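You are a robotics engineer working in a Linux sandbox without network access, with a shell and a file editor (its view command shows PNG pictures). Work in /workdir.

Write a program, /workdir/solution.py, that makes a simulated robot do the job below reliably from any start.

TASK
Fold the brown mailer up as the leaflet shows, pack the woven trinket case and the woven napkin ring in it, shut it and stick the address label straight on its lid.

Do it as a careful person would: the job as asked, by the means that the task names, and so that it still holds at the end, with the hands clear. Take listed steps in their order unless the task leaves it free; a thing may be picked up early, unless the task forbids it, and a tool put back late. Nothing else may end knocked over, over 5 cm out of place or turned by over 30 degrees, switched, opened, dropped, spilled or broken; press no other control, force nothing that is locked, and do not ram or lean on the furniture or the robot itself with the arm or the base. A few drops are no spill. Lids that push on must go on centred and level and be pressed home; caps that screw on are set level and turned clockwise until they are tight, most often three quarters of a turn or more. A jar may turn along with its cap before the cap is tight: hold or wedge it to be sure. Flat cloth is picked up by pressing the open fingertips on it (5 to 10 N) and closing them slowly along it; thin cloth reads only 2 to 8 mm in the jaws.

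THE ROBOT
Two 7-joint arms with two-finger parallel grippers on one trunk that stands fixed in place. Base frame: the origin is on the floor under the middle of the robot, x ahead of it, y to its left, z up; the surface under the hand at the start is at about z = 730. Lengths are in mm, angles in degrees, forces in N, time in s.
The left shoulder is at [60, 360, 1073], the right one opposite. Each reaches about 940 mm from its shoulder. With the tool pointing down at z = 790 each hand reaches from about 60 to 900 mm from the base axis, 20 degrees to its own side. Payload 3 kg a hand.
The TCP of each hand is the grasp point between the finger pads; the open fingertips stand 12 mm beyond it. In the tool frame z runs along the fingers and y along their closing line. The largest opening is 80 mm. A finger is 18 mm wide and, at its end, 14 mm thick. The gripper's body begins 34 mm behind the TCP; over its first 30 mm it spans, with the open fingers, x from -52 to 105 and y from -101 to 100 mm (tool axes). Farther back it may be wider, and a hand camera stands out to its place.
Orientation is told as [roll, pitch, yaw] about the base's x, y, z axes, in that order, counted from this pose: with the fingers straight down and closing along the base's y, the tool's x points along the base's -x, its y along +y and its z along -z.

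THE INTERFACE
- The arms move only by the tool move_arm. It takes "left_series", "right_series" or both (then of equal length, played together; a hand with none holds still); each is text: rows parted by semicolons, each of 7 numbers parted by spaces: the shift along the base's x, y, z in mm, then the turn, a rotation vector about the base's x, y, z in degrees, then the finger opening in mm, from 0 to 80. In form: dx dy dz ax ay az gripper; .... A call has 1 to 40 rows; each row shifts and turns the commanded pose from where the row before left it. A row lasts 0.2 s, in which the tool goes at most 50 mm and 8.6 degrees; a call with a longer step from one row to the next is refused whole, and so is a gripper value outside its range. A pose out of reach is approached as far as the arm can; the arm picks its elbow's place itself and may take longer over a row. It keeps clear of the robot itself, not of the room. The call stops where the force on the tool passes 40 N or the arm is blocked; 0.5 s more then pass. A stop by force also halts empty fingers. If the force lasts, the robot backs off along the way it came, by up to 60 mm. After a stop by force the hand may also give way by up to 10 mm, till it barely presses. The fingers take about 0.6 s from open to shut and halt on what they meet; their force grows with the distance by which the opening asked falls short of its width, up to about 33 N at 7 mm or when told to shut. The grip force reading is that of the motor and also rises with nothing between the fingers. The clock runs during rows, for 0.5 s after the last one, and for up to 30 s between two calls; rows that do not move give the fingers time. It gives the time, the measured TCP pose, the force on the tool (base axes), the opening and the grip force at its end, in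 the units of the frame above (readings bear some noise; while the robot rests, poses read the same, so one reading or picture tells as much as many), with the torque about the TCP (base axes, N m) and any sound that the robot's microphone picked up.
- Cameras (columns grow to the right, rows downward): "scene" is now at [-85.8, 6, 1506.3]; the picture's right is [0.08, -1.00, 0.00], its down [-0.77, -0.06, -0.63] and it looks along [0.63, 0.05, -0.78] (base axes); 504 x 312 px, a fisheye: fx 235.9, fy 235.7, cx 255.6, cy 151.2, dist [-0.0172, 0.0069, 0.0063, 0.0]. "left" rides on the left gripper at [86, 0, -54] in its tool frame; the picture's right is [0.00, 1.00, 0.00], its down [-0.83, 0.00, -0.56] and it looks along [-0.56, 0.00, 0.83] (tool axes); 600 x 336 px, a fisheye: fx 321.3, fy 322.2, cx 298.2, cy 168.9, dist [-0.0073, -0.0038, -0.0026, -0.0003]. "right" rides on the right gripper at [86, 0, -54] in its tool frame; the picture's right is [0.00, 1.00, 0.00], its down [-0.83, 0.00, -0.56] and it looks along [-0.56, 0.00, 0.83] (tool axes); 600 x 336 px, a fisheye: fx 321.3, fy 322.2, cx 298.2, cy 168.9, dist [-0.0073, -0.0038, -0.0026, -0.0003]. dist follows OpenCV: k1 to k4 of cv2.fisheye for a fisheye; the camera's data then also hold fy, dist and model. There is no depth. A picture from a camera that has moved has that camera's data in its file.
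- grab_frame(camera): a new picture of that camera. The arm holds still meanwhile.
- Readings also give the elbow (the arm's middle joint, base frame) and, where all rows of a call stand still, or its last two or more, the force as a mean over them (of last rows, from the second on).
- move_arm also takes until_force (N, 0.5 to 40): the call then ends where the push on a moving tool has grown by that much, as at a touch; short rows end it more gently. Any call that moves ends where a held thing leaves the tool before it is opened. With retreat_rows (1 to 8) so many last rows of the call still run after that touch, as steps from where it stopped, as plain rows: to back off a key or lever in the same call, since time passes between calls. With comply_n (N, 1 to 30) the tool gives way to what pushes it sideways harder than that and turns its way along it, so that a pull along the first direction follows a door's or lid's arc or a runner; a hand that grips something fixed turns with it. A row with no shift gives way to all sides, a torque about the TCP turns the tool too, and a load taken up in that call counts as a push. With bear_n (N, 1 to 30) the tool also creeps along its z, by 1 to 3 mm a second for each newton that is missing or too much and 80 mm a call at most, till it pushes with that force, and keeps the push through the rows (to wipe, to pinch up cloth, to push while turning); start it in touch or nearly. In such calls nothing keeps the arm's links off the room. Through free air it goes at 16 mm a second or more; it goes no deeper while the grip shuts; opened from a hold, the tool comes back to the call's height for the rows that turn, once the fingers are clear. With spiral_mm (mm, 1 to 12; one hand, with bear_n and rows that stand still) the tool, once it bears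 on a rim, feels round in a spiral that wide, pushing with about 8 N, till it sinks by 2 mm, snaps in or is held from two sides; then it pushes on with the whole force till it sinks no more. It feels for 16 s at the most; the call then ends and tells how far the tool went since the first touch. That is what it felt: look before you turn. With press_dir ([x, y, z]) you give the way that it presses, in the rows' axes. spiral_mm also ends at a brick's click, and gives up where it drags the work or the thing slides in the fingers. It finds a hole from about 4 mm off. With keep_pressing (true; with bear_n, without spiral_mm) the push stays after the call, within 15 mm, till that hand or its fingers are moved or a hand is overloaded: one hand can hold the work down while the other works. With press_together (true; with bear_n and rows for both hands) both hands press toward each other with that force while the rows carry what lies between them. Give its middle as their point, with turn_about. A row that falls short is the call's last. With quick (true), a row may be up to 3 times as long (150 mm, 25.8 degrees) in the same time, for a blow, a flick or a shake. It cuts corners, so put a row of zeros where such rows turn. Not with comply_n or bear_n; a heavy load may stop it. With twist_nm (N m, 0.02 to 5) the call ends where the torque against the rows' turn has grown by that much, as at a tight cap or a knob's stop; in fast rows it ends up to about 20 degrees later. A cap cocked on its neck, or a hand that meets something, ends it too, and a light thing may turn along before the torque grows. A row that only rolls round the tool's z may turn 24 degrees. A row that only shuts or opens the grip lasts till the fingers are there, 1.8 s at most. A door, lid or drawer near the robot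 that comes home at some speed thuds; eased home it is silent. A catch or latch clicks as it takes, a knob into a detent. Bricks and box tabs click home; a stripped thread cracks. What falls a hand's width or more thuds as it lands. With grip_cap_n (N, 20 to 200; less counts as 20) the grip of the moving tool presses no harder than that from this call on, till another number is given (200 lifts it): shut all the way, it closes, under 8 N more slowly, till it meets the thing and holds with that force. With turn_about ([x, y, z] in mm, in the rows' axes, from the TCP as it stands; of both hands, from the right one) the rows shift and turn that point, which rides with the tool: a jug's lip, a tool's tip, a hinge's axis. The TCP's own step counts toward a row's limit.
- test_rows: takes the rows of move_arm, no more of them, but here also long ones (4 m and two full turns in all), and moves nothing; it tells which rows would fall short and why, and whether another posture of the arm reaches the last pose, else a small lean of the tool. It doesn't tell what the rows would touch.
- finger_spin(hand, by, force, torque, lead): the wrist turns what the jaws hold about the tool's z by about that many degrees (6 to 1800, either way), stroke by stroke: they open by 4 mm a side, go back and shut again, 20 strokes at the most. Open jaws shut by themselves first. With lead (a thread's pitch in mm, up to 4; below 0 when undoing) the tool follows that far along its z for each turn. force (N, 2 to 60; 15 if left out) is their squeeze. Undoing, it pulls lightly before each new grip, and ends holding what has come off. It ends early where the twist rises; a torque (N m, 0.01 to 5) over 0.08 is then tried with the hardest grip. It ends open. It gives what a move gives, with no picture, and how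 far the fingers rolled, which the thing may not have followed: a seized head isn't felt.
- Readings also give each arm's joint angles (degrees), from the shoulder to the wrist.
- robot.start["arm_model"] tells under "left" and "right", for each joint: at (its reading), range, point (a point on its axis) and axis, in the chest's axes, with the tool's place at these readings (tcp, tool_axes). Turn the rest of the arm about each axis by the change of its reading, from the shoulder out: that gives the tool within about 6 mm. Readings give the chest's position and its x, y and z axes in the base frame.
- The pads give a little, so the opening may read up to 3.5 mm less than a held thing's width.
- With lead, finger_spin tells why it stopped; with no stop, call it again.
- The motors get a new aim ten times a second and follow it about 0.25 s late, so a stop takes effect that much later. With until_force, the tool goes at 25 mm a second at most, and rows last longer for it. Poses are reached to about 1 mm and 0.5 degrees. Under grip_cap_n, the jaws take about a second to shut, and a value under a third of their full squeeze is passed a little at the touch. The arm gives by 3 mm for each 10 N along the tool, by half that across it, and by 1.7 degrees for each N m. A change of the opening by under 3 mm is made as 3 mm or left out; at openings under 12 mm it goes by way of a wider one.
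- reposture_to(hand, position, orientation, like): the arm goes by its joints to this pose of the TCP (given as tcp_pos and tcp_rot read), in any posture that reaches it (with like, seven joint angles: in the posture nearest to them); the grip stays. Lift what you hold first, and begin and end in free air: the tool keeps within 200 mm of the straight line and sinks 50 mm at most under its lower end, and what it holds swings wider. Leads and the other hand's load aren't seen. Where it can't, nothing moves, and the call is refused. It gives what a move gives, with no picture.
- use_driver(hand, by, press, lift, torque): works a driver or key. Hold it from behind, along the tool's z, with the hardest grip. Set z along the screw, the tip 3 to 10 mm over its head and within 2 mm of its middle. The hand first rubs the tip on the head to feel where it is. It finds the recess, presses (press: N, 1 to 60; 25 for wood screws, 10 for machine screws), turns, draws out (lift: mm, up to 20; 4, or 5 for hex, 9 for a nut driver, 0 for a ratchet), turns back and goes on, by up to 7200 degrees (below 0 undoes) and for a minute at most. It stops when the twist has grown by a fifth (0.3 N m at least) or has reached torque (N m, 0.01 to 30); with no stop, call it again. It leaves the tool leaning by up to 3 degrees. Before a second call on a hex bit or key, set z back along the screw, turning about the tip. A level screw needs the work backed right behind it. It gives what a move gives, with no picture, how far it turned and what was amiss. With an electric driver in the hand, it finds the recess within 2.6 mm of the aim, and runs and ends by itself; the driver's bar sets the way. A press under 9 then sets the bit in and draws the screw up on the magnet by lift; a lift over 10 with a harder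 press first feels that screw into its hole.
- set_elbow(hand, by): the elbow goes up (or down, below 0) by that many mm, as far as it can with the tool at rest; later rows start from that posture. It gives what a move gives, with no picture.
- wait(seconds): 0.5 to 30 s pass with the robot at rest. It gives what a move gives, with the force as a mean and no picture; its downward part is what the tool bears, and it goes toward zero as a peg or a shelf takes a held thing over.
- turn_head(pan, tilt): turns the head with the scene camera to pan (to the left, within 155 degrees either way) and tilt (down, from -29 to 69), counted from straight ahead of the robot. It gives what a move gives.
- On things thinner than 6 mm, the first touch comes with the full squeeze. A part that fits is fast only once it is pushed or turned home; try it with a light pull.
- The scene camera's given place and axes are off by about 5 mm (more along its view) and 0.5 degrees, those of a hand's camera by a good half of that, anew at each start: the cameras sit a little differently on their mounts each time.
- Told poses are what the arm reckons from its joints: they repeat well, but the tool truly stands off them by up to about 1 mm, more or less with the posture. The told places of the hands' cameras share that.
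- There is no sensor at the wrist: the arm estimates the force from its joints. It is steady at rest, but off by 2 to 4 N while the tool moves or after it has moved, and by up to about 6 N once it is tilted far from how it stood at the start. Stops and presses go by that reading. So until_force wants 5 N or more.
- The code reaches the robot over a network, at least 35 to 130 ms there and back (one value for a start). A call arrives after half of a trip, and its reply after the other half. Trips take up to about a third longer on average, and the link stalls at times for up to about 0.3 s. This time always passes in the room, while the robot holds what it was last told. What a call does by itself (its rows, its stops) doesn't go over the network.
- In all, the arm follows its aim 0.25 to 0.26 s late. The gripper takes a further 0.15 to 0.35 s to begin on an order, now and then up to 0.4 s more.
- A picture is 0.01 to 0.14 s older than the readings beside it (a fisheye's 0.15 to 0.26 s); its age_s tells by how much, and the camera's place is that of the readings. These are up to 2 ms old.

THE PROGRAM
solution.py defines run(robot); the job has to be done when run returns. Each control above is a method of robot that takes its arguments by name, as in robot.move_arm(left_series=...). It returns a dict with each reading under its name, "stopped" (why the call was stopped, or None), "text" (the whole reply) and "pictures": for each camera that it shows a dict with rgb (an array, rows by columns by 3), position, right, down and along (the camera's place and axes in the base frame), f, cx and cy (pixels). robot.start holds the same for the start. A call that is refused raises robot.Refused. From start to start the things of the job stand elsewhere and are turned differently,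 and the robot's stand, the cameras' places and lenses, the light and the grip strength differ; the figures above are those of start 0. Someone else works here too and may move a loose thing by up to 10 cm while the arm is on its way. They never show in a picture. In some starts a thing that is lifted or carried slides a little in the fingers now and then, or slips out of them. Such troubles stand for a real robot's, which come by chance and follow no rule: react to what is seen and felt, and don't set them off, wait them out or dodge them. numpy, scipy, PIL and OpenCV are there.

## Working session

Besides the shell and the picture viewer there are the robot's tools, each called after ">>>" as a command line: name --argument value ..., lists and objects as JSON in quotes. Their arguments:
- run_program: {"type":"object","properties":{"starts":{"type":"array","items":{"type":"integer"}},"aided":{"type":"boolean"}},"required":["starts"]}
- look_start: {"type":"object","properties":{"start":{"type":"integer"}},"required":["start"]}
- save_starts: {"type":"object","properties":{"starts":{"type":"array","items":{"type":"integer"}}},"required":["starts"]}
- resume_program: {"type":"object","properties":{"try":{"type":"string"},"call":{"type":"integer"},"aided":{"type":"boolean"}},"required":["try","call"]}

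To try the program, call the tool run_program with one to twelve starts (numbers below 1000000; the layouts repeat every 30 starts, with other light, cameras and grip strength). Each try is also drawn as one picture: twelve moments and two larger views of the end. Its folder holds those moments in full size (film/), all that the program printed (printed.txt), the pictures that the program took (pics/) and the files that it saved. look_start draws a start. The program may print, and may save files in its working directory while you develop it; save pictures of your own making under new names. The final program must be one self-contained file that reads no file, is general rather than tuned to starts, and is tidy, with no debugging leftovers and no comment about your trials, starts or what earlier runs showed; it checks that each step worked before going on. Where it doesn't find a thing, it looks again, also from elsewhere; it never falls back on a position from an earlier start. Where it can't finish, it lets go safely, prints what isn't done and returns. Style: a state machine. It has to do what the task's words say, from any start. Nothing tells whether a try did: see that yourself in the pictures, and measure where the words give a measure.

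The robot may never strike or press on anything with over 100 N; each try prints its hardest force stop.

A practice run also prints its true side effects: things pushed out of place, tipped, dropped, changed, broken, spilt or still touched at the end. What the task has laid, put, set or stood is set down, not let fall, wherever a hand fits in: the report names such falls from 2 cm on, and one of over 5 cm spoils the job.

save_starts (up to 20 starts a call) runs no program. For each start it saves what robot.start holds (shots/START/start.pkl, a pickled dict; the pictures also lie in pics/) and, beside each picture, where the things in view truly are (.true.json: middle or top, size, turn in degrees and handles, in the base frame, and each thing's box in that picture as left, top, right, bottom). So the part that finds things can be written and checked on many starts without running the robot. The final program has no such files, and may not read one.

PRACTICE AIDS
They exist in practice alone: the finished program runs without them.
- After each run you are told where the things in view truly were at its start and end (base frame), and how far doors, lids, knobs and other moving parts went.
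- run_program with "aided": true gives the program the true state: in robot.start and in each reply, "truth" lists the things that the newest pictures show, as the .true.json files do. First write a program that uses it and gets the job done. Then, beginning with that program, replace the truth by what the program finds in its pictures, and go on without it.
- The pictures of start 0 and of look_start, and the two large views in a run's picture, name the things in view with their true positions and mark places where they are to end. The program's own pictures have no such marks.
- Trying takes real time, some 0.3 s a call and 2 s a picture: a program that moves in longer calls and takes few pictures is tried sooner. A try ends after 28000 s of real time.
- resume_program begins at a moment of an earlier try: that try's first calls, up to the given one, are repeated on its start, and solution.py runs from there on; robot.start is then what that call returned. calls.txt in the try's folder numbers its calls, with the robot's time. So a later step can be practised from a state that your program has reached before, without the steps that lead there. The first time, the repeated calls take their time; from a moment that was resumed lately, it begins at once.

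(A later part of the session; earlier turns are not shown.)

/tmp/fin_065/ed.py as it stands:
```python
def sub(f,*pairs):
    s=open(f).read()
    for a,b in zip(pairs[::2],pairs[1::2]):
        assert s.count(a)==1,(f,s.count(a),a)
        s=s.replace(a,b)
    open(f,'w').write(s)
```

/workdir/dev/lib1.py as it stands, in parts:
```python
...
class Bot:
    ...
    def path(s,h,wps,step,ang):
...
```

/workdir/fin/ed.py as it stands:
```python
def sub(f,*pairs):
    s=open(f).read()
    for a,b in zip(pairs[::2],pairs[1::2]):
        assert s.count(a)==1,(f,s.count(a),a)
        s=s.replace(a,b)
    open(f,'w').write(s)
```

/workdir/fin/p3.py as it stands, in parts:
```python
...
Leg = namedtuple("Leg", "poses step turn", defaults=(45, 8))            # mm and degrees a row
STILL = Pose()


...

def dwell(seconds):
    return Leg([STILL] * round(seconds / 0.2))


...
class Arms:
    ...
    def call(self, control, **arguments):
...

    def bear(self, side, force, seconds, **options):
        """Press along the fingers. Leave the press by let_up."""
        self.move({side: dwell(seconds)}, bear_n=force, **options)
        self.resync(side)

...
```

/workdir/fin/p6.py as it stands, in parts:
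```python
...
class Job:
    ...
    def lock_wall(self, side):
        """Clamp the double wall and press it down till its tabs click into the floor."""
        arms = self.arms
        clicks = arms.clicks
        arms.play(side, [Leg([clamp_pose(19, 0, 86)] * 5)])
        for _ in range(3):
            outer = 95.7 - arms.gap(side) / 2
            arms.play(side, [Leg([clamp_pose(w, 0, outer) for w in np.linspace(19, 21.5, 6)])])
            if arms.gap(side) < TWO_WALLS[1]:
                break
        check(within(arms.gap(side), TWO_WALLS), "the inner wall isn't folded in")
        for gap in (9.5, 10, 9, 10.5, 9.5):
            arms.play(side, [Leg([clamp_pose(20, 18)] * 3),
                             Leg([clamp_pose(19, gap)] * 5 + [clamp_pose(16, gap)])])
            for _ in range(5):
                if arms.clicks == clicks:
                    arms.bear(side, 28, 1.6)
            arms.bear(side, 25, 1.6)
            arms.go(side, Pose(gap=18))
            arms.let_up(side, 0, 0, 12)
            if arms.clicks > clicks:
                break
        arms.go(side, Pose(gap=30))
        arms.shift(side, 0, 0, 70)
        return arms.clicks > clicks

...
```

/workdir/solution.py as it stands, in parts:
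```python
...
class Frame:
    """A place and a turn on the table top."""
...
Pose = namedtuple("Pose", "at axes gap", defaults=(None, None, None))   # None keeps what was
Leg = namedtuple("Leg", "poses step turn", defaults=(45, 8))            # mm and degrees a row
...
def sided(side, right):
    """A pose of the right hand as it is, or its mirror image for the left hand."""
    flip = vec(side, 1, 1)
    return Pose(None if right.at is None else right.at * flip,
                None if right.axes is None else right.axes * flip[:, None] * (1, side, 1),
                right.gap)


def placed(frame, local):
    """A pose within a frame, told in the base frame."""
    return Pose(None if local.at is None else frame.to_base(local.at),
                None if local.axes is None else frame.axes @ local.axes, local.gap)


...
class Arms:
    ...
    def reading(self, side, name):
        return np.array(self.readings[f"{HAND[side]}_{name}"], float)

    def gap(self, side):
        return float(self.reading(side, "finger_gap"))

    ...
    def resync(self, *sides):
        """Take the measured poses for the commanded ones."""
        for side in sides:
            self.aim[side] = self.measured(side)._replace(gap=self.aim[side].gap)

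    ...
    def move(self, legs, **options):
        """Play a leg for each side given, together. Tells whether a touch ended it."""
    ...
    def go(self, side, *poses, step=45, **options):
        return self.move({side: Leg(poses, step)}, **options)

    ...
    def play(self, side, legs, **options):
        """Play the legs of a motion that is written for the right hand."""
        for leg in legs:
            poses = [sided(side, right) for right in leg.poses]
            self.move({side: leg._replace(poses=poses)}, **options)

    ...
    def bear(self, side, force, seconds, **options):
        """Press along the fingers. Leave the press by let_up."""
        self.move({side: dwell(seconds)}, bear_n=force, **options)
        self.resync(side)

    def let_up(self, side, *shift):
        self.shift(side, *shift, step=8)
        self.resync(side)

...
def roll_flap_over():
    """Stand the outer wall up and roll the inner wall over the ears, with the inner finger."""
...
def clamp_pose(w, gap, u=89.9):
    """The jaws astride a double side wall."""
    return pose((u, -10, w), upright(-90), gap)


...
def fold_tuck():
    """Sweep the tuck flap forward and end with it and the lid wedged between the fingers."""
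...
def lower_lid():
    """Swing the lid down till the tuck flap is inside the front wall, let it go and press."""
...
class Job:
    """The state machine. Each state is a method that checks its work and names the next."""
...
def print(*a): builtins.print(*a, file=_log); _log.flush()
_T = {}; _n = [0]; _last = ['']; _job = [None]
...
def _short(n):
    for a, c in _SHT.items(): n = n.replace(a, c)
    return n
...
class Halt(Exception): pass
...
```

```bash
cd /workdir/fin && cat t_plan.py; ./T 075_start2 "== left_wall" "== right_wall" 150 | sed -n '14,70p'
```

```text
src=open('/workdir/fin/t_lay.py').read().split("if __name__=='__main__':")[0]
exec(src)
t0=time.time()
for k in(3,4,5): exec(open(f'/workdir/fin/p{k}.py').read())
print('import %.1f'%(time.time()-t0),len(FOLDING_ROOM),len(OUTLINE))
ims=[]
import sys
for n in map(int,sys.argv[1:]) if sys.argv[1:] else range(30):
    t0=time.time(); T=truth(n); e,le,lf=S[n]; t=Table(e,le); t.leaflet=lf; t.label=FR(T['address label'])
    t.things={CASE:vec(*T['woven trinket case']['centre'][:2]),RING:vec(*T['woven napkin ring']['centre'][:2])}
    m=FR(T['brown mailer']); w=t.work_place(); b=t.brink_place(m,w)
    busy=np.vstack([passed([m]+t.way(m,b.moved(0,40))),passed(t.way(m,b)),passed([b]+glide(b,w),FLAPS),w.to_base(KEPT_BARE)])
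    parks=[];hr=[]
    for th in t.in_the_way(busy):
        hr.append(round(t.hand_room(th,t.things[th],-90)))
        t.things[th]=t.parking_place(th,busy); parks.append(t.things[th])
    out=[]; cur=m; t1=time.time()
    for k in range(10):
        if cur.near(b,6,3): break
        fr,H=t.stroke(cur,b); c={s:H[s][0] for s in H}
        cam={s:H[s][1] for s in c}; ac=max(max(-u*v*c[s][0]*c[s][1] for u,v,_ in [ROOM.axes@upright(cam[s][0])[:,1]@f.axes for f in [cur]+fr]) for s in c); hp={s:ROOM.to_base(hand_points([nook_pose(f,c[s],cam[s],12,1) for f in [cur]+fr])) for s in c}
        out.append('%s%d c%d h%d/%d %s/%s a%.2f'%('B' if c[1][1]==c[-1][1] else 'D',len(fr),t.clearance(passed(fr)),t.clearance(hp[-1]),t.clearance(hp[1]),cam[-1].astype(int),cam[1].astype(int),ac*(c[1][1]!=c[-1][1]))); cur=fr[-1]
    print('%2d work %d %d c%d brink %d %d'%(n,w.x,w.y,t.clearance(w.to_base(FOLDING_ROOM)),b.x,b.y),*out,'%.1f %.1f'%(t1-t0,time.time()-t1))
    ims.append(draw(T,e,le,lf,str(n),w,parks))
len(ims)==30 and sheet(ims)
212 t360 fold_side l[-100,-10,92] g49.9 F[-2,0,0] | LbackEar=91 Linner=27 Louter=91 Ltop=22 
213 t362 fold_side l[-86,-10,64] g69.8 F[-1,0,3] | LfrontEar=95 Linner=36 Ltop=53 
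214 t364 fold_side l[-82,-10,35] g65.9 F[1,0,2] | LfrontEar=92 Linner=52 Ltop=74 
215 t365 fold_side l[-84,-10,22] g38.1 F[1,0,2] | Linner=79 Ltop=71 
216 t366 fold_side l[-86,-11,20] g21.1 F[1,0,1] | Linner=96 Ltop=68 
217 t368 lock_wall l[-89,-9,20] g9.0 F[-8,1,3] | LfrontEar=90 Linner=112 
218 t370 lock_wall l[-91,-10,21] g9.0 F[0,-1,-2] | Ltop=65 
219 t371 lock_wall l[-90,-10,20] g18.2 F[1,0,1] | Ltop=60 
220 t373 lock_wall l[-90,-10,17] g9.9 F[-2,0,3] | Linner=117 
221 t375 bear l[-90,-9,16] g10.6 F[-4,-6,27] | Linner=110 Ltop=68 
222 t377 bear l[-90,-9,15] g10.6 F[-1,-6,27] |  
223 t380 bear l[-90,-9,15] g10.6 F[-1,-6,27] |  
224 t382 bear l[-90,-9,15] g10.6 F[-4,-7,30] |  
225 t384 bear l[-90,-9,15] g10.6 F[-4,-6,27] |  
226 t386 bear l[-90,-9,15] g10.6 F[-3,-5,24] |  
227 t388 lock_wall l[-90,-10,16] g17.9 F[2,1,0] | Linner=106 
228 t389 let_up l[-89,-10,18] g17.9 F[1,-1,-2] |  
229 t390 lock_wall l[-91,-10,20] g17.6 F[1,-1,0] | Ltop=65 
230 t392 lock_wall l[-90,-10,16] g10.2 F[0,0,3] | Linner=114 
231 t394 bear l[-90,-9,16] g10.6 F[-3,-8,30] | Linner=108 Ltop=70 
232 t396 bear l[-90,-10,16] g10.6 F[-3,-7,27] |  
233 t399 bear l[-90,-10,16] g10.6 F[-2,-7,28] |  
234 t401 bear l[-90,-10,16] g10.6 F[-3,-8,30] |  
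235 t403 bear l[-90,-9,16] g10.6 F[-2,-7,28] |  
236 t405 bear l[-90,-9,16] g10.6 F[-2,-6,25] |  
237 t407 lock_wall l[-90,-9,16] g18.2 F[0,-2,4] | Linner=104 
238 t408 let_up l[-91,-11,18] g18.6 F[1,0,-1] | Ltop=67 
239 t409 lock_wall l[-89,-10,20] g18.6 F[1,0,0] | Linner=107 Ltop=64 
240 t411 lock_wall l[-90,-10,17] g9.9 F[-2,-1,3] | Linner=114 
241 t413 bear l[-90,-9,16] g10.6 F[-2,-7,28] | Linner=108 Ltop=70 
242 t415 bear l[-90,-9,16] g10.6 F[-2,-7,28] |  
243 t417 bear l[-90,-9,16] g10.6 F[-2,-7,28] |  
244 t419 bear l[-90,-9,16] g10.6 F[-2,-7,28] |  
245 t422 bear l[-90,-9,16] g10.6 F[-2,-7,27] |  
246 t424 bear l[-90,-9,16] g10.6 F[-2,-6,25] |  
247 t426 lock_wall l[-90,-9,16] g17.9 F[1,-1,2] | Ltop=67 
248 t427 let_up l[-90,-10,18] g17.9 F[1,0,0] | Linner=105 
249 t428 lock_wall l[-89,-11,20] g17.9 F[2,0,0] |  
250 t430 lock_wall l[-89,-11,16] g11.2 F[-1,-1,2] | Linner=113 
251 t433 bear l[-89,-10,15] g11.8 F[1,-10,28] | Linner=107 Ltop=70 
252 t435 bear l[-89,-10,15] g11.8 F[1,-10,27] |  
253 t437 bear l[-89,-10,15] g11.8 F[1,-10,27] |  
254 t439 bear l[-89,-10,15] g11.8 F[0,-8,29] |  
255 t442 bear l[-89,-10,15] g11.8 F[-2,-7,27] |  
256 t444 bear l[-89,-10,15] g11.8 F[-2,-7,27] |  
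257 t445 lock_wall l[-90,-9,16] g18.2 F[-1,-2,3] |  
258 t446 let_up l[-89,-11,17] g18.2 F[1,-1,-1] | Ltop=67 
259 t448 lock_wall l[-90,-9,20] g18.2 F[1,0,0] |  
260 t449 lock_wall l[-91,-10,17] g9.6 F[0,0,2] | Linner=114 
261 t452 bear l[-90,-9,15] g10.2 F[-2,-6,28] | Linner=103 Ltop=76 
262 t454 bear l[-90,-9,14] g10.6 F[-2,-6,27] | back=83 Linner=94 Ltop=85 !! heard: click 
263 t456 bear l[-90,-8,13] g10.6 F[-1,-5,25] | Linner=89 Ltop=91 
264 t458 lock_wall l[-90,-9,14] g17.6 F[0,-1,0] | front=86 
265 t459 let_up l[-90,-10,16] g17.6 F[0,0,0] |  
266 t460 lock_wall l[-90,-10,16] g29.4 F[0,0,0] |  
267 t461 lock_wall l[-90,-9,86] g29.4 F[0,-1,0] |  
== right_wall call 267 t461 cpu8 [ 25  10 -15 150   8  20   3] [ 39  40  12 115 -14  16 -30]
```

```bash
cd /workdir/fin && for s in 0 10 17 23 29; do echo "-- $s"; grep "lock_wall\| bear \|let_up\|== .*_wall " ../runs/075_start$s/log.txt | sed -n '/== left_wall/,$p' | sed 's/ J\[\[.*//; s/^[0-9]* t[0-9]* //; s/lock_wall/lw/; s/mailer[^ ]* //' | grep -v "g29\|g30\|^let_up\|^==" | awk '!/^bear.*\|  *$/' | cut -c1-110 | head -22; done
```

```text
-- 0
lw l[-88,-9,20] g8.6 F[-5,2,2] | Linner=119 Ltop=61 
lw l[-90,-10,21] g8.6 F[4,3,-2] |  
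lw l[-89,-10,21] g18.0 F[1,2,-1] | Linner=116 Ltop=55 
lw l[-89,-10,20] g13.3 F[1,2,-3] | Linner=119 !! stopped in row 5 (left hand): the held thing left the tool; t
lw l[-90,-10,17] g10.4 F[3,1,-1] | Ltop=58 
bear l[-90,-9,16] g9.0 F[-3,-5,27] | Linner=116 Ltop=63 
lw l[-89,-8,16] g18.0 F[2,1,0] | Linner=110 
lw l[-91,-10,20] g18.0 F[1,2,-2] | Linner=111 Ltop=63 
lw l[-90,-9,17] g10.4 F[1,2,0] | Linner=117 
bear l[-89,-9,15] g9.0 F[-4,-3,28] | Linner=110 Ltop=70 
bear l[-89,-8,15] g9.0 F[-4,-1,26] | back=82 
lw l[-89,-8,16] g18.4 F[1,1,1] | Linner=106 Ltop=66 
lw l[-89,-10,20] g18.4 F[0,0,-1] |  
lw l[-90,-10,18] g9.4 F[-1,0,4] | Linner=115 
bear l[-89,-10,15] g10.1 F[-4,-5,27] | Linner=106 Ltop=72 
bear l[-89,-9,14] g10.4 F[-4,-5,27] | Linner=99 Ltop=80 
bear l[-89,-9,14] g10.4 F[-4,-5,28] | Linner=92 Ltop=87 !! heard: click 
bear l[-89,-9,13] g10.1 F[-4,-3,25] | Linner=89 Ltop=91 
lw l[-89,-9,14] g17.6 F[-1,-1,1] |  
lw r[88,-8,23] g9.0 F[7,0,10] | Rinner=110 Rtop=70 
lw r[90,-8,24] g9.0 F[-3,0,3] |  
lw r[90,-9,21] g18.0 F[0,0,3] | Rinner=100 Rtop=73 
-- 10
lw l[-88,-7,20] g9.1 F[-7,0,2] | Linner=112 Ltop=68 
lw l[-90,-7,21] g9.1 F[2,0,-2] |  
lw l[-89,-8,20] g18.2 F[2,0,1] | Ltop=61 
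lw l[-90,-7,17] g9.4 F[0,-1,2] | Linner=117 
bear l[-89,-7,15] g10.8 F[-3,-9,28] | Linner=108 Ltop=70 
lw l[-89,-6,15] g18.2 F[1,-1,2] | Linner=105 
lw l[-90,-9,21] g18.2 F[2,-1,-2] | Linner=109 Ltop=64 
lw l[-90,-10,17] g10.5 F[1,-2,-1] | Linner=114 
bear l[-89,-9,14] g10.8 F[0,-9,27] | Linner=99 Ltop=80 
bear l[-89,-9,13] g10.8 F[0,-9,28] | back=83 Linner=91 Ltop=88 !! heard: click 
bear l[-90,-9,13] g10.8 F[0,-8,26] | Linner=88 Ltop=91 
lw l[-90,-9,13] g18.5 F[0,-3,3] | front=86 
lw r[85,-11,20] g19.9 F[2,-1,5] | Rinner=80 Rtop=84 
lw r[86,-11,20] g17.8 F[3,0,0] | Rinner=90 Rtop=78 
lw r[89,-11,21] g9.1 F[4,2,-1] | Rinner=110 Rtop=70 
lw r[90,-11,20] g18.5 F[-1,0,1] | Rinner=99 Rtop=74 
lw r[90,-11,18] g10.5 F[3,-2,4] | Rinner=109 Rtop=70 
lw r[89,-10,16] g18.5 F[2,0,0] |  
lw r[90,-10,19] g18.5 F[2,1,-1] |  
lw r[90,-10,16] g11.5 F[1,0,1] |  
bear r[89,-10,16] g12.2 F[7,-7,31] | Rinner=106 
lw r[89,-9,16] g17.8 F[1,0,2] |  
-- 17
lw l[-89,-11,20] g9.2 F[-8,1,3] | Linner=114 
lw l[-91,-11,21] g8.8 F[0,1,-2] | Linner=119 Ltop=61 
lw l[-90,-11,20] g18.1 F[0,0,0] | Linner=115 Ltop=56 
lw l[-90,-11,17] g10.2 F[0,-1,4] | Linner=120 
bear l[-90,-10,16] g10.7 F[-3,-8,27] | Linner=114 Ltop=64 
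bear l[-90,-10,16] g10.8 F[-3,-7,28] | Linner=111 Ltop=67 
bear l[-90,-10,15] g10.9 F[-4,-6,28] | Linner=108 Ltop=70 
lw l[-90,-10,16] g18.6 F[1,0,1] | Ltop=67 
lw l[-90,-11,20] g18.6 F[0,0,0] |  
lw l[-90,-10,16] g9.8 F[0,0,0] | Linner=115 Ltop=64 
bear l[-90,-10,15] g10.3 F[-2,-6,29] | Linner=109 Ltop=70 
lw l[-90,-9,16] g18.1 F[0,-2,4] | Linner=104 
lw l[-90,-9,20] g18.1 F[1,0,1] | Ltop=64 
lw l[-90,-10,17] g9.3 F[0,1,2] | Linner=116 
bear l[-90,-9,15] g10.3 F[-5,-8,30] | Linner=104 Ltop=75 
bear l[-90,-9,14] g10.7 F[-5,-6,29] | back=82 Linner=98 Ltop=81 !! heard: click 
bear l[-90,-9,13] g10.7 F[-4,-5,25] | Linner=89 Ltop=91 
lw l[-90,-8,13] g17.6 F[-1,1,0] |  
lw r[88,-8,20] g16.1 F[5,-3,6] | Rinner=95 Rtop=74 
lw r[90,-9,20] g9.2 F[5,0,-1] | Rinner=111 Rtop=69 
lw r[89,-9,19] g18.3 F[1,-1,0] | Rinner=97 Rtop=74 
lw r[90,-8,17] g10.3 F[5,-2,4] | Rinner=109 Rtop=70 
-- 23
lw l[-89,-7,20] g9.0 F[-6,3,3] | Linner=111 Ltop=69 
lw l[-91,-8,21] g9.0 F[2,2,0] |  
lw l[-90,-8,20] g18.2 F[0,2,1] | Ltop=63 
lw l[-90,-8,16] g9.3 F[-1,2,3] | Linner=116 
bear l[-90,-7,16] g9.6 F[0,-4,28] | Linner=109 Ltop=70 
bear l[-90,-7,15] g9.9 F[0,-5,28] | Linner=103 Ltop=76 
bear l[-90,-7,14] g10.2 F[-2,-4,27] | Linner=96 Ltop=84 !! heard: click 
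bear l[-90,-6,14] g9.9 F[0,-4,25] | Linner=90 Ltop=90 
lw l[-90,-7,14] g17.6 F[-1,1,3] | front=86 
lw r[86,-10,21] g17.9 F[3,-1,4] | Rinner=87 Rtop=79 
lw r[89,-10,21] g9.0 F[6,1,1] | Rinner=110 Rtop=70 
lw r[89,-11,20] g18.2 F[0,1,1] |  
lw r[90,-11,16] g9.6 F[4,1,0] | Rinner=107 Rtop=73 
bear r[89,-10,13] g10.9 F[8,-4,27] | Rinner=89 Rtop=91 !! heard: click 
lw r[90,-10,15] g17.6 F[1,0,3] |  
-- 29
lw l[-89,-9,20] g8.9 F[-11,2,2] | Linner=114 
lw l[-91,-10,21] g8.9 F[-2,0,-1] |  
lw l[-89,-9,20] g18.1 F[2,-1,-1] | Linner=109 Ltop=59 
lw l[-91,-9,19] g13.2 F[1,0,-1] | Linner=116 !! stopped in row 4 (left hand): the held thing left the tool; th
lw l[-91,-10,17] g9.7 F[-3,1,2] | Ltop=62 
lw l[-90,-8,16] g17.8 F[0,-1,1] | Linner=110 
lw l[-90,-9,21] g17.8 F[1,0,-2] |  
lw l[-90,-9,18] g10.3 F[-3,-1,3] | Linner=116 
bear l[-90,-8,16] g10.8 F[-3,-8,29] | Linner=109 Ltop=70 
lw l[-91,-8,16] g18.4 F[2,-1,1] | Linner=106 Ltop=66 
lw l[-89,-10,20] g18.4 F[1,-1,0] |  
lw l[-91,-9,18] g9.2 F[-4,0,5] | Linner=115 
bear l[-91,-9,15] g9.7 F[-4,-6,27] | Linner=108 Ltop=71 
bear l[-90,-8,15] g10.0 F[-4,-6,27] | Linner=103 Ltop=76 
bear l[-91,-8,13] g10.0 F[-6,-2,24] | Linner=91 Ltop=89 !! heard: click 
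lw l[-91,-9,14] g18.6 F[1,-1,2] |  
lw r[89,-9,21] g8.9 F[8,1,8] | Rinner=109 Rtop=71 
lw r[90,-10,21] g8.9 F[-2,2,2] |  
lw r[89,-11,19] g18.1 F[0,1,1] | Rinner=98 Rtop=74 
lw r[90,-10,19] g13.2 F[0,1,0] | Rinner=106 Rtop=71 !! stopped in row 5 (right hand): the held thing left the 
lw r[90,-9,18] g9.5 F[2,0,5] | Rinner=103 Rtop=77 
bear r[89,-8,13] g10.8 F[9,-4,25] | Rinner=87 Rtop=92 !! heard: click 
```

```bash
cd /workdir/fin && grep -n "^21[4-7] " ../runs/075_start2/calls.txt; ./mk "" 1 075_start2/state_199.pkl && cat >> ../solution.py <<'E'

def probe(self):
    arms=self.arms; side=-1
    k=len([d for d in os.listdir('/workdir/runs') if d[:3].isdigit() and int(d[:3])>=76])
    print('variant',k, os.getcwd())
    arms.frame=self.mailer=Frame(*FRAME)
    arms.aim[side]=placed(arms.frame,sided(side,roll_flap_over()[-1].poses[-1]))
    du=0
    arms.play(side, [Leg([clamp_pose(19, 0, 86)] * 5)])
    outer = 95.7 - arms.gap(side) / 2
    arms.play(side, [Leg([clamp_pose(w, 0, outer) for w in np.linspace(19, 21.5, 6)])])
    for rnd in range(3):
        arms.play(side, [Leg([clamp_pose(20, 18, 89.9+du)] * 3+[clamp_pose(16, 18, 89.9+du)])])
        arms.bear(side,25,1.6)
        for g in (15,12,9,6):
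            arms.move({side: Leg([Pose(gap=g)]*6)}, bear_n=25); arms.resync(side)
            print('      grip',arms.reading(side,'grasp_force'))
        arms.bear(side,28,1.6)
        arms.go(side, Pose(gap=18)); arms.let_up(side,0,0,12)
        if arms.clicks: break
    raise Halt()
Job.left_wall=probe
E
./T 075_start2 "== left_wall" "== right_wall" 150 | grep fit
```

```text
214:214 364.1 s move_arm
215:215 365.2 s move_arm
216:216 366.5 s move_arm
217:217 368.1 s move_arm
   fit 202 L1 ['left'] q0.93 [494.7 208.4 -89.9] moved [-0.3 -0.7  0.2] err [ 1.6 -1.3  0.1]
```

```bash
cd /workdir/fin && echo "FRAME=(494.7,208.4,-89.9)" >> ../solution.py
```

```text
(no output)
```

>>> resume_program --try "075_start2" --call 216 --aided true

```text
start 2: the program ran to its end; ended at 420 s after 32 calls; force stops 0; side effects: order box front is still touched; order box left inner is still touched; picture: runs/076_start2/film.png
truly, at the start (base frame, mm): brown mailer middle [386.0, -5.0, 731.0], turned -50.0 degrees; woven trinket case middle [605.0, 314.0, 741.0], turned 91.0 degrees; brown mailer inside top [389.0, -3.0, 733.0], turned -50.0 degrees; woven napkin ring middle [492.0, 381.0, 740.0], turned 28.0 degrees; address label middle [525.0, -267.0, 805.0], turned -61.0 degrees; label feeder middle [563.0, -246.0, 767.0], turned -61.0 degrees; brown mailer right inner wall middle [506.0, -146.0, 731.0], turned to -0.0 degrees (shut 90.0, open 0.0); brown mailer right wall top middle [485.0, -122.0, 731.0], turned to -0.0 degrees (shut 90.0, open 0.0); brown mailer right outer wall middle [465.0, -98.0, 731.0], turned to -0.0 degrees (shut 90.0, open 0.0); brown mailer right back ear middle [518.0, -40.0, 731.0], turned to 0.0 degrees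 (shut 90.0, open 0.0); brown mailer left lid wing middle [440.0, 176.0, 731.0], turned to 0.0 degrees (shut 90.0, open 0.0); brown mailer tuck flap middle [563.0, 146.0, 731.0], turned to -0.0 degrees (shut 90.0, open 0.0); brown mailer right front ear middle [399.0, -142.0, 731.0], turned to -0.0 degrees (shut 90.0, open 0.0); brown mailer right lid wing middle [573.0, 20.0, 731.0], turned to 0.0 degrees (shut 90.0, open 0.0); brown mailer lid middle [506.0, 98.0, 731.0], turned to -0.0 degrees (shut 90.0, open 0.0); brown mailer back wall middle [447.0, 47.0, 731.0], turned to -0.0 degrees (shut 90.0, open 0.0)
truly, at the end (base frame, mm): brown mailer middle [496.0, 209.0, 731.0], turned -90.0 degrees; woven trinket case middle [620.0, 320.0, 741.0], turned 91.0 degrees; brown mailer inside top [500.0, 209.0, 733.0], turned -90.0 degrees; woven napkin ring middle [380.0, 382.0, 740.0], turned 29.0 degrees; address label middle [525.0, -267.0, 805.0], turned -61.0 degrees; brown mailer left outer wall middle [495.0, 303.0, 760.0], turned to 89.4 degrees (shut 90.0, open 0.0); brown mailer left inner wall middle [495.0, 293.0, 763.0], turned to 102.9 degrees (shut 90.0, open 0.0); brown mailer left front ear middle [464.0, 299.0, 760.0], turned to 89.4 degrees (shut 90.0, open 0.0); brown mailer right front ear middle [465.0, 120.0, 760.0], turned to 90.7 degrees (shut 90.0, open 0.0); brown mailer left wall top middle [495.0, 300.0, 790.0], turned to 70.3 degrees (shut 90.0, open 0.0); brown mailer left back ear middle [529.0, 300.0, 762.0], turned to 89.3 degrees (shut 90.0, open 0.0); brown mailer front wall middle [442.0, 209.0, 760.0], turned to 85.1 degrees (shut 90.0, open 0.0); brown mailer right outer wall middle [496.0, 87.0, 732.0], turned to 0.7 degrees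 (shut 90.0, open 0.0); brown mailer right back ear middle [530.0, 118.0, 762.0], turned to 86.9 degrees (shut 90.0, open 0.0); brown mailer right wall top middle [496.0, 56.0, 732.0], turned to 0.3 degrees (shut 90.0, open 0.0); brown mailer back wall middle [552.0, 210.0, 760.0], turned to 81.2 degrees (shut 90.0, open 0.0)
truly, parts that move: brown mailer right inner wall turns from 90 (shut) to 0 (open) degrees: -0 at the start, -0 to -0 on the way, -0 at the end; brown mailer right wall top turns from 90 (shut) to 0 (open) degrees: -0 at the start, -0 to 0.5 on the way, 0.3 at the end; brown mailer right outer wall turns from 90 (shut) to 0 (open) degrees: -0 at the start, -0.1 to 8.6 on the way, 0.7 at the end; brown mailer right back ear turns from 90 (shut) to 0 (open) degrees: 0 at the start, 0 to 148.6 on the way, 86.9 at the end; brown mailer left lid wing turns from 90 (shut) to 0 (open) degrees: 0 at the start, -0.6 to 0.2 on the way, -0.5 at the end; brown mailer tuck flap turns from 90 (shut) to 0 (open) degrees: -0 at the start, -0 to -0 on the way, 0 at the end; brown mailer right front ear turns from 90 (shut) to 0 (open) degrees: -0 at the start, -0 to 156.8 on the way, 90.7 at the end; brown mailer right lid wing turns from 90 (shut) to 0 (open) degrees: 0 at the start, -0.9 to 0.6 on the way, -0.8 at the end
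```

```bash
cd /workdir/fin && ./L 076 50 170
```

```text
01:52:50
#### 076_start2
variant 1 /workdir/runs/076_start2
200 t368 probe l[-88,-9,20] g9.0 F[-8,1,3] | label[525,-267,805,-61,0] mailer[496,207,731,-90,0] back=80 front=85 LbackEar=90 LfrontEar=90 Linner=112 Louter=90 Ltop=68 Rb
201 t370 probe l[-91,-10,21] g9.0 F[0,-1,-2] |  
202 t371 probe l[-89,-10,17] g18.2 F[1,-1,2] | Linner=109 Ltop=62 
203 t374 bear l[-89,-9,15] g18.2 F[2,-10,25] | Linner=97 Ltop=74 
204 t375 probe l[-88,-9,15] g16.6 F[1,-7,24] |  
      grip 3.5
205 t378 probe l[-88,-10,15] g15.4 F[4,-6,24] |  
      grip 10.8
206 t380 probe l[-88,-10,15] g14.4 F[1,-6,24] |  
      grip 22.1
207 t381 probe l[-88,-10,15] g14.4 F[1,-7,27] |  
      grip 22.3
208 t384 bear l[-88,-10,15] g14.4 F[1,-7,30] |  
209 t385 probe l[-89,-9,16] g18.2 F[1,-1,0] | Linner=105 Ltop=68 
210 t386 let_up l[-89,-11,17] g18.2 F[1,0,0] | Linner=101 Ltop=71 
211 t388 probe l[-90,-10,16] g18.2 F[2,1,0] | Linner=106 Ltop=67 
212 t390 bear l[-90,-9,15] g18.2 F[-1,-9,24] | Linner=100 Ltop=73 
213 t392 probe l[-89,-9,15] g16.3 F[0,-6,24] |  
      grip 2.7
214 t394 probe l[-89,-9,15] g14.4 F[2,-6,26] |  
      grip 4.8
215 t396 probe l[-89,-9,15] g12.8 F[4,-7,26] | Linner=105 Ltop=70 
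      grip 11.2
216 t398 probe l[-90,-9,15] g11.8 F[2,-6,24] |  
      grip 22.3
217 t400 bear l[-90,-9,15] g11.5 F[1,-7,27] |  
218 t402 probe l[-90,-9,16] g18.2 F[1,-1,1] |  
219 t403 let_up l[-90,-9,17] g18.2 F[1,1,0] |  
220 t405 probe l[-91,-10,16] g18.2 F[1,0,1] | Ltop=67 
221 t407 bear l[-90,-9,15] g18.2 F[1,-6,25] | Linner=101 Ltop=73 
222 t409 probe l[-89,-9,15] g16.6 F[0,-7,27] |  
      grip 2.0
223 t411 probe l[-89,-9,15] g14.7 F[3,-6,24] |  
      grip 4.5
224 t413 probe l[-88,-9,15] g13.8 F[3,-7,26] | LfrontEar=93 
      grip 12.8
225 t415 probe l[-90,-9,15] g11.5 F[2,-6,24] | LfrontEar=89 Linner=106 
      grip 22.0
226 t417 bear l[-90,-9,15] g11.5 F[2,-7,27] |  
227 t419 probe l[-90,-9,16] g18.2 F[1,0,0] | Ltop=68 
228 t420 let_up l[-90,-10,16] g18.2 F[2,1,0] | Linner=103 
END t420 label[525,-267,805,-61,0] mailer[496,209,731,-90,0] back=81 front=85 LbackEar=89 LfrontEar=89 Linner=103 Louter=89 Ltop=70 RbackEar=87 RfrontEar=91 feeder[563,-2
```

```bash
cd /workdir/fin && ./mk "" 1 075_start2/state_199.pkl && cat >> ../solution.py <<'E'
FRAME=(494.7,208.4,-89.9)
def probe(self):
    arms=self.arms; side=-1
    k=int(os.path.basename(os.getcwd())[:3])
    light,du={77:(10,0),78:(7,-1.5),79:(13,1.5)}[k]
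    print('variant',k,light,du)
    arms.frame=self.mailer=Frame(*FRAME)
    arms.aim[side]=placed(arms.frame,sided(side,roll_flap_over()[-1].poses[-1]))
    arms.play(side, [Leg([clamp_pose(19, 0, 86)] * 5)])
    outer = 95.7 - arms.gap(side) / 2
    arms.play(side, [Leg([clamp_pose(w, 0, outer) for w in np.linspace(19, 21.5, 6)])])
    for rnd in range(3):
        arms.play(side, [Leg([clamp_pose(20, 18, 89.9+du)] * 3+[clamp_pose(16, 18, 89.9+du)])])
        arms.bear(side,light,1.2)
        arms.move({side: Leg([Pose(gap=0)]*7)}, bear_n=light); arms.resync(side)
        arms.bear(side,28,1.2)
        arms.move({side: Leg([Pose(gap=13)]*8)}, bear_n=28); arms.resync(side)
        arms.bear(side,28,1.6)
        arms.go(side, Pose(gap=18)); arms.let_up(side,0,0,12)
        if arms.clicks: break
    raise Halt()
Job.left_wall=probe
E
```

```text
(no output)
```

>>> resume_program --try "075_start2" --call 216 --aided true

```text
start 2: the program ran to its end; ended at 399 s after 21 calls; force stops 0; side effects: order box front is still touched; picture: runs/077_start2/film.png
truly, at the start (base frame, mm): brown mailer middle [386.0, -5.0, 731.0], turned -50.0 degrees; woven trinket case middle [605.0, 314.0, 741.0], turned 91.0 degrees; brown mailer inside top [389.0, -3.0, 733.0], turned -50.0 degrees; woven napkin ring middle [492.0, 381.0, 740.0], turned 28.0 degrees; address label middle [525.0, -267.0, 805.0], turned -61.0 degrees; label feeder middle [563.0, -246.0, 767.0], turned -61.0 degrees; brown mailer right inner wall middle [506.0, -146.0, 731.0], turned to -0.0 degrees (shut 90.0, open 0.0); brown mailer right wall top middle [485.0, -122.0, 731.0], turned to -0.0 degrees (shut 90.0, open 0.0); brown mailer right outer wall middle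 [465.0, -98.0, 731.0], turned to -0.0 degrees (shut 90.0, open 0.0); brown mailer right back ear middle [518.0, -40.0, 731.0], turned to 0.0 degrees (shut 90.0, open 0.0); brown mailer left lid wing middle [440.0, 176.0, 731.0], turned to 0.0 degrees (shut 90.0, open 0.0); brown mailer tuck flap middle [563.0, 146.0, 731.0], turned to -0.0 degrees (shut 90.0, open 0.0); brown mailer right front ear middle [399.0, -142.0, 731.0], turned to -0.0 degrees (shut 90.0, open 0.0); brown mailer right lid wing middle [573.0, 20.0, 731.0], turned to 0.0 degrees (shut 90.0, open 0.0); brown mailer lid middle [506.0, 98.0, 731.0], turned to -0.0 degrees (shut 90.0, open 0.0); brown mailer back wall middle [447.0, 47.0, 731.0], turned to -0.0 degrees (shut 90.0, open 0.0)
truly, at the end (base frame, mm): brown mailer middle [495.0, 209.0, 732.0], turned -90.0 degrees; woven trinket case middle [620.0, 320.0, 741.0], turned 91.0 degrees; brown mailer inside top [499.0, 209.0, 733.0], turned -90.0 degrees; woven napkin ring middle [380.0, 382.0, 740.0], turned 29.0 degrees; address label middle [525.0, -267.0, 805.0], turned -61.0 degrees; brown mailer left inner wall middle [495.0, 296.0, 761.0], turned to 90.4 degrees (shut 90.0, open 0.0); brown mailer left outer wall middle [495.0, 303.0, 760.0], turned to 89.5 degrees (shut 90.0, open 0.0); brown mailer left front ear middle [464.0, 299.0, 760.0], turned to 89.4 degrees (shut 90.0, open 0.0); brown mailer right front ear middle [465.0, 119.0, 760.0], turned to 90.8 degrees (shut 90.0, open 0.0); brown mailer left wall top middle [495.0, 299.0, 789.0], turned to 88.9 degrees (shut 90.0, open 0.0); brown mailer left back ear middle [525.0, 299.0, 759.0], turned to 89.4 degrees (shut 90.0, open 0.0); brown mailer front wall middle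 [442.0, 209.0, 760.0], turned to 86.0 degrees (shut 90.0, open 0.0); brown mailer right outer wall middle [496.0, 87.0, 732.0], turned to 0.7 degrees (shut 90.0, open 0.0); brown mailer right back ear middle [526.0, 118.0, 759.0], turned to 87.0 degrees (shut 90.0, open 0.0); brown mailer left lid wing middle [550.0, 312.0, 839.0], turned to -0.5 degrees (shut 90.0, open 0.0); brown mailer right wall top middle [496.0, 55.0, 732.0], turned to 0.3 degrees (shut 90.0, open 0.0)
truly, parts that move: brown mailer right inner wall turns from 90 (shut) to 0 (open) degrees: -0 at the start, -0 to -0 on the way, -0 at the end; brown mailer right wall top turns from 90 (shut) to 0 (open) degrees: -0 at the start, -0 to 0.3 on the way, 0.3 at the end; brown mailer right outer wall turns from 90 (shut) to 0 (open) degrees: -0 at the start, -0 to 0.7 on the way, 0.7 at the end; brown mailer right back ear turns from 90 (shut) to 0 (open) degrees: 0 at the start, 0 to 87 on the way, 87 at the end; brown mailer left lid wing turns from 90 (shut) to 0 (open) degrees: 0 at the start, -0.5 to 0 on the way, -0.5 at the end; brown mailer tuck flap turns from 90 (shut) to 0 (open) degrees: -0 at the start, -0 to -0 on the way, -0 at the end; brown mailer right front ear turns from 90 (shut) to 0 (open) degrees: -0 at the start, -0 to 90.8 on the way, 90.8 at the end; brown mailer right lid wing turns from 90 (shut) to 0 (open) degrees: 0 at the start, 0 to 0 on the way, 0 at the end
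```

```bash
cd /workdir/fin && ./L 077 50 130
```

```text
01:56:24
#### 077_start2
variant 77 10 0
200 t368 probe l[-89,-10,20] g9.0 F[-8,0,3] | label[525,-267,805,-61,0] mailer[496,207,731,-90,0] back=79 front=85 LbackEar=90 Lfr
201 t370 probe l[-91,-10,21] g9.0 F[1,-1,-2] |  
202 t371 probe l[-89,-10,17] g18.2 F[1,0,2] | Linner=109 Ltop=62 
203 t373 bear l[-89,-10,16] g18.2 F[0,-5,11] | Linner=104 Ltop=68 
204 t375 probe l[-91,-9,16] g9.0 F[-2,-5,10] | Linner=112 
205 t377 bear l[-91,-9,16] g9.0 F[-3,-7,26] |  
206 t379 probe l[-89,-9,15] g14.4 F[-2,-8,28] | LfrontEar=92 Linner=105 
207 t382 bear l[-89,-9,15] g14.4 F[-2,-8,28] |  
208 t383 probe l[-89,-9,16] g18.6 F[0,1,4] | LfrontEar=89 Linner=101 Ltop=71 
209 t384 let_up l[-89,-11,17] g18.6 F[2,-1,0] |  
210 t386 probe l[-90,-9,16] g18.6 F[1,0,2] | Linner=105 Ltop=68 
211 t388 bear l[-90,-9,16] g18.6 F[0,-3,9] | Linner=100 Ltop=73 
212 t390 probe l[-91,-9,16] g9.0 F[-2,-1,10] | Linner=111 Ltop=69 
213 t392 bear l[-91,-9,16] g9.0 F[-4,-8,30] |  
214 t394 probe l[-90,-8,14] g13.1 F[0,-7,28] | back=82 Linner=96 Ltop=83 !! heard: click 
215 t396 bear l[-90,-8,13] g13.1 F[2,-6,27] | Linner=90 Ltop=89 
216 t398 probe l[-90,-8,14] g18.2 F[0,0,4] |  
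217 t398 let_up l[-90,-10,15] g18.2 F[1,0,0] |  
END t398 label[525,-267,805,-61,0] mailer[495,209,732,-90,0] back=84 front=86 LbackEar=89 LfrontEar=89 Linner=90 Louter=90 Ltop=89
```

```bash
cd /workdir/fin && ./mk "" 1 075_start2/state_199.pkl && cat >> ../solution.py <<'E'
FRAME=(494.7,208.4,-89.9)
def probe(self):
    arms=self.arms; side=-1
    k=int(os.path.basename(os.getcwd())[:3])
    gap,du={78:(7.5,0),79:(8.4,0),80:(6.5,0)}[k]
    print('variant',k,gap,du)
    def ang():
        print('      grip',arms.reading(side,'grasp_force'),[(_short(n),round(t['now'],1)) for n,t in sorted(_T.items()) if 'now' in t and _short(n) in ('back','front','Linner','Ltop','Louter')])
    arms.frame=self.mailer=Frame(*FRAME)
    arms.aim[side]=placed(arms.frame,sided(side,roll_flap_over()[-1].poses[-1]))
    arms.play(side, [Leg([clamp_pose(19, 0, 86)] * 5)])
    outer = 95.7 - arms.gap(side) / 2
    arms.play(side, [Leg([clamp_pose(w, 0, outer) for w in np.linspace(19, 21.5, 6)])])
    for rnd in range(2):
        arms.play(side, [Leg([clamp_pose(20, 18, 89.9+du)] * 3+[clamp_pose(16, 18, 89.9+du)])])
        arms.bear(side,20,1.2); ang()
        arms.bear(side,5,1.2); ang()
        arms.move({side: Leg([Pose(gap=gap)]*7)}); ang()
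        for _ in range(3):
            if not arms.clicks: arms.bear(side,29,1.6); ang()
        arms.move({side: Leg([Pose(gap=13)]*8)}, bear_n=28); arms.resync(side); ang()
        arms.go(side, Pose(gap=18)); arms.let_up(side,0,0,12)
        if arms.clicks: break
    raise Halt()
Job.left_wall=probe
E
```

```text
(no output)
```

>>> resume_program --try "075_start2" --call 216 --aided true

```text
start 2: the program ran to its end; ended at 387 s after 14 calls; force stops 0; side effects: order box front is still touched; picture: runs/078_start2/film.png
truly, at the start (base frame, mm): brown mailer middle [386.0, -5.0, 731.0], turned -50.0 degrees; woven trinket case middle [605.0, 314.0, 741.0], turned 91.0 degrees; brown mailer inside top [389.0, -3.0, 733.0], turned -50.0 degrees; woven napkin ring middle [492.0, 381.0, 740.0], turned 28.0 degrees; address label middle [525.0, -267.0, 805.0], turned -61.0 degrees; label feeder middle [563.0, -246.0, 767.0], turned -61.0 degrees; brown mailer right inner wall middle [506.0, -146.0, 731.0], turned to -0.0 degrees (shut 90.0, open 0.0); brown mailer right wall top middle [485.0, -122.0, 731.0], turned to -0.0 degrees (shut 90.0, open 0.0); brown mailer right outer wall middle [465.0, -98.0, 731.0], turned to -0.0 degrees (shut 90.0, open 0.0); brown mailer right back ear middle [518.0, -40.0, 731.0], turned to 0.0 degrees (shut 90.0, open 0.0); brown mailer left lid wing middle [440.0, 176.0, 731.0], turned to 0.0 degrees (shut 90.0, open 0.0); brown mailer tuck flap middle [563.0, 146.0, 731.0], turned to -0.0 degrees (shut 90.0, open 0.0); brown mailer right front ear middle [399.0, -142.0, 731.0], turned to -0.0 degrees (shut 90.0, open 0.0); brown mailer right lid wing middle [573.0, 20.0, 731.0], turned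 to 0.0 degrees (shut 90.0, open 0.0); brown mailer lid middle [506.0, 98.0, 731.0], turned to -0.0 degrees (shut 90.0, open 0.0); brown mailer back wall middle [447.0, 47.0, 731.0], turned to -0.0 degrees (shut 90.0, open 0.0)
truly, at the end (base frame, mm): brown mailer middle [496.0, 209.0, 732.0], turned -90.0 degrees; woven trinket case middle [620.0, 320.0, 741.0], turned 91.0 degrees; brown mailer inside top [500.0, 209.0, 733.0], turned -90.0 degrees; woven napkin ring middle [380.0, 382.0, 740.0], turned 29.0 degrees; address label middle [525.0, -267.0, 805.0], turned -61.0 degrees; brown mailer left inner wall middle [495.0, 295.0, 761.0], turned to 90.3 degrees (shut 90.0, open 0.0); brown mailer left outer wall middle [495.0, 303.0, 760.0], turned to 89.5 degrees (shut 90.0, open 0.0); brown mailer left front ear middle [464.0, 299.0, 760.0], turned to 89.4 degrees (shut 90.0, open 0.0); brown mailer right front ear middle [465.0, 119.0, 760.0], turned to 90.8 degrees (shut 90.0, open 0.0); brown mailer left wall top middle [495.0, 299.0, 789.0], turned to 89.0 degrees (shut 90.0, open 0.0); brown mailer left back ear middle [525.0, 299.0, 759.0], turned to 89.4 degrees (shut 90.0, open 0.0); brown mailer front wall middle [442.0, 209.0, 760.0], turned to 86.0 degrees (shut 90.0, open 0.0); brown mailer right outer wall middle [496.0, 87.0, 732.0], turned to 0.7 degrees (shut 90.0, open 0.0); brown mailer right back ear middle [526.0, 118.0, 759.0], turned to 87.0 degrees (shut 90.0, open 0.0); brown mailer left lid wing middle [550.0, 312.0, 839.0], turned to -0.5 degrees (shut 90.0, open 0.0); brown mailer right wall top middle [496.0, 55.0, 732.0], turned to 0.3 degrees (shut 90.0, open 0.0)
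truly, parts that move: brown mailer right inner wall turns from 90 (shut) to 0 (open) degrees: -0 at the start, -0 to -0 on the way, -0 at the end; brown mailer right wall top turns from 90 (shut) to 0 (open) degrees: -0 at the start, -0 to 0.3 on the way, 0.3 at the end; brown mailer right outer wall turns from 90 (shut) to 0 (open) degrees: -0 at the start, -0 to 0.7 on the way, 0.7 at the end; brown mailer right back ear turns from 90 (shut) to 0 (open) degrees: 0 at the start, 0 to 87 on the way, 87 at the end; brown mailer left lid wing turns from 90 (shut) to 0 (open) degrees: 0 at the start, -0.5 to 0 on the way, -0.5 at the end; brown mailer tuck flap turns from 90 (shut) to 0 (open) degrees: -0 at the start, -0 to -0 on the way, -0 at the end; brown mailer right front ear turns from 90 (shut) to 0 (open) degrees: -0 at the start, -0 to 90.8 on the way, 90.8 at the end; brown mailer right lid wing turns from 90 (shut) to 0 (open) degrees: 0 at the start, 0 to 0 on the way, 0 at the end
```

```bash
cd /workdir/fin && ./L 078 50 130 | sed "s/[()']//g"
```

```text
01:59:23
#### 078_start2
variant 78 7.5 0
200 t368 probe l[-88,-9,20] g9.0 F[-8,1,3] | label[525,-267,805,-61,0] mailer[496,207,731,-90,0] back=79 front=85 LbackEar=90 Lfro
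201 t370 probe l[-91,-10,21] g9.0 F[0,-1,-2] |  
202 t371 probe l[-89,-10,17] g18.2 F[1,-1,2] | Linner=109 Ltop=62 
203 t373 bear l[-89,-10,16] g18.2 F[2,-8,19] | Linner=99 Ltop=72 
      grip 0.7 [back, 80.5, front, 85.0, Linner, 99.3, Louter, 89.2, Ltop, 72.4]
204 t375 bear l[-89,-10,16] g18.2 F[0,-2,4] |  
      grip 0.4 [back, 80.6, front, 85.1, Linner, 99.8, Louter, 89.2, Ltop, 71.8]
205 t377 probe l[-90,-10,16] g9.3 F[-3,-1,4] | Linner=110 
      grip 6.7 [back, 80.9, front, 85.1, Linner, 109.7, Louter, 89.9, Ltop, 70.3]
206 t380 bear l[-90,-9,15] g9.6 F[-5,-7,29] | Linner=103 Ltop=77 
      grip 6.9 [back, 81.4, front, 84.9, Linner, 103.2, Louter, 89.7, Ltop, 76.8]
207 t382 bear l[-90,-9,14] g9.6 F[-5,-7,30] | back=82 Linner=100 Ltop=80 !! heard: click 
      grip 7.2 [back, 82.0, front, 85.4, Linner, 99.7, Louter, 89.6, Ltop, 80.4]
208 t384 probe l[-89,-9,13] g12.8 F[-2,-6,27] | Linner=91 Ltop=88 
      grip 0.1 [back, 83.2, front, 85.7, Linner, 90.9, Louter, 90.0, Ltop, 88.3]
209 t386 probe l[-89,-8,14] g17.6 F[-1,-3,4] |  
210 t387 let_up l[-89,-10,15] g17.6 F[1,0,0] |  
END t387 label[525,-267,805,-61,0] mailer[496,209,732,-90,0] back=83 front=86 LbackEar=89 LfrontEar=89 Linner=90 Louter=90 Ltop=89
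```

```bash
cd /workdir/fin && cat > /tmp/e1.py <<'E'
from ed import sub
sub('p3.py',
'''    def bear(self, side, force, seconds, **options):
        """Press along the fingers. Leave the press by let_up."""
        self.move({side: dwell(seconds)}, bear_n=force, **options)
''','''    def bear(self, side, force, seconds, gap=None, **options):
        """Press along the fingers. Leave the press by let_up."""
        self.move({side: dwell(seconds, gap)}, bear_n=force, **options)
''',
'''def dwell(seconds):
    return Leg([STILL] * round(seconds / 0.2))''','''def dwell(seconds, gap=None):
    return Leg([Pose(gap=gap)] * round(seconds / 0.2))''',
'STILL = Pose()\n','')
sub('p6.py',
'''        """Clamp the double wall and press it down till its tabs click into the floor."""''',
'''        """Clamp the double wall and press it down till its tabs click into the floor.

        Only a light squeeze both holds the tabs over their slots and lets them slide in.
        """''',
'''        for gap in (9.5, 10, 9, 10.5, 9.5):
            arms.play(side, [Leg([clamp_pose(20, 18)] * 3),
                             Leg([clamp_pose(19, gap)] * 5 + [clamp_pose(16, gap)])])
            for _ in range(5):
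                if arms.clicks == clicks:
                    arms.bear(side, 28, 1.6)
            arms.bear(side, 25, 1.6)
''','''        for gap in (7.5, 7, 8, 6.5, 7.5, 8.5):
            arms.play(side, [Leg([clamp_pose(20, 18)] * 3 + [clamp_pose(16, 18)])])
            arms.bear(side, 20, 1.2)
            arms.bear(side, 5, 1.2)
            arms.move({side: dwell(1.4, gap)})
            for _ in range(4):
                if arms.clicks == clicks:
                    arms.bear(side, 29, 1.6)
            arms.bear(side, 29, 1.6)
            arms.bear(side, 28, 2.4, gap=13)
''')
E
PYTHONPATH=. python3 /tmp/e1.py; grep -n STILL p*.py; ./mk "" 1 075_start0/state_284.pkl && cat >> ../solution.py <<'E'
FRAME=(458.2,1.1,-89.9)
def probe(self):
    arms=self.arms; side=-1
    k=int(os.path.basename(os.getcwd())[:3])
    def ang():
        r=arms.call('grab_frame',camera='right'); T={t['name']:t for t in r['truth']}
        print('      grip',arms.reading(side,'grasp_force'),[(_short(n),round(t['now'],1)) for n,t in sorted(T.items()) if 'now' in t and _short(n) in ('back','lid','tuck','Lwing','Rwing')], T.get('brown mailer',{}).get('centre'))
    old=Frame(452.2,0.8,-89.2)
    arms.aim[side]=placed(old,sided(side,fold_tuck()[-1].poses[-1]))
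    arms.resync(1); arms.aim[1]=arms.aim[1]._replace(gap=50)
    arms.frame=self.mailer=Frame(*FRAME)
    ang()
    P=lower_lid()[0].poses
    for i in range(0,len(P),2):
        arms.play(side,[Leg(P[i:i+2])]); ang()
    raise Halt()
Job.shut_lid=probe
E
grep -n "fit" ../runs/075_start0/log.txt | sed -n '/ 2[5-9][0-9] \| 315 /p' | cut -c1-140; sed -n 314,316p ../runs/075_start0/calls.txt
```

```text
270:   fit 258 TRAY ['left'] q0.79 [452.7   0.8 -89.3] moved [-0.2  0.4  0. ] err [-1.8 -1.3 -0.3]
278:   fit 266 TRAY ['left'] q1.00 [452.3   0.9 -89.3] moved [-0.1 -0.4  0.1] err [-1.9 -1.7 -0.3]
288:   fit 276 TRAY ['left'] q0.75 [452.6   0.7 -89.3] moved [ 0.2  0.3 -0. ] err [-1.7 -1.4 -0.3]
296:   fit 284 TRAY ['left'] q1.00 [452.2   0.8 -89.2] moved [-0.1 -0.4  0.1] err [-1.8 -1.8 -0.2]
329:   fit 315 TRAY ['right'] q0.88 [458.2   1.1 -89.9] moved [-0.3  6.  -0.7] err [-1.1  2.2 -0.9]
314 525.0 s wait
315 525.1 s grab_frame
316 526.8 s move_arm
```

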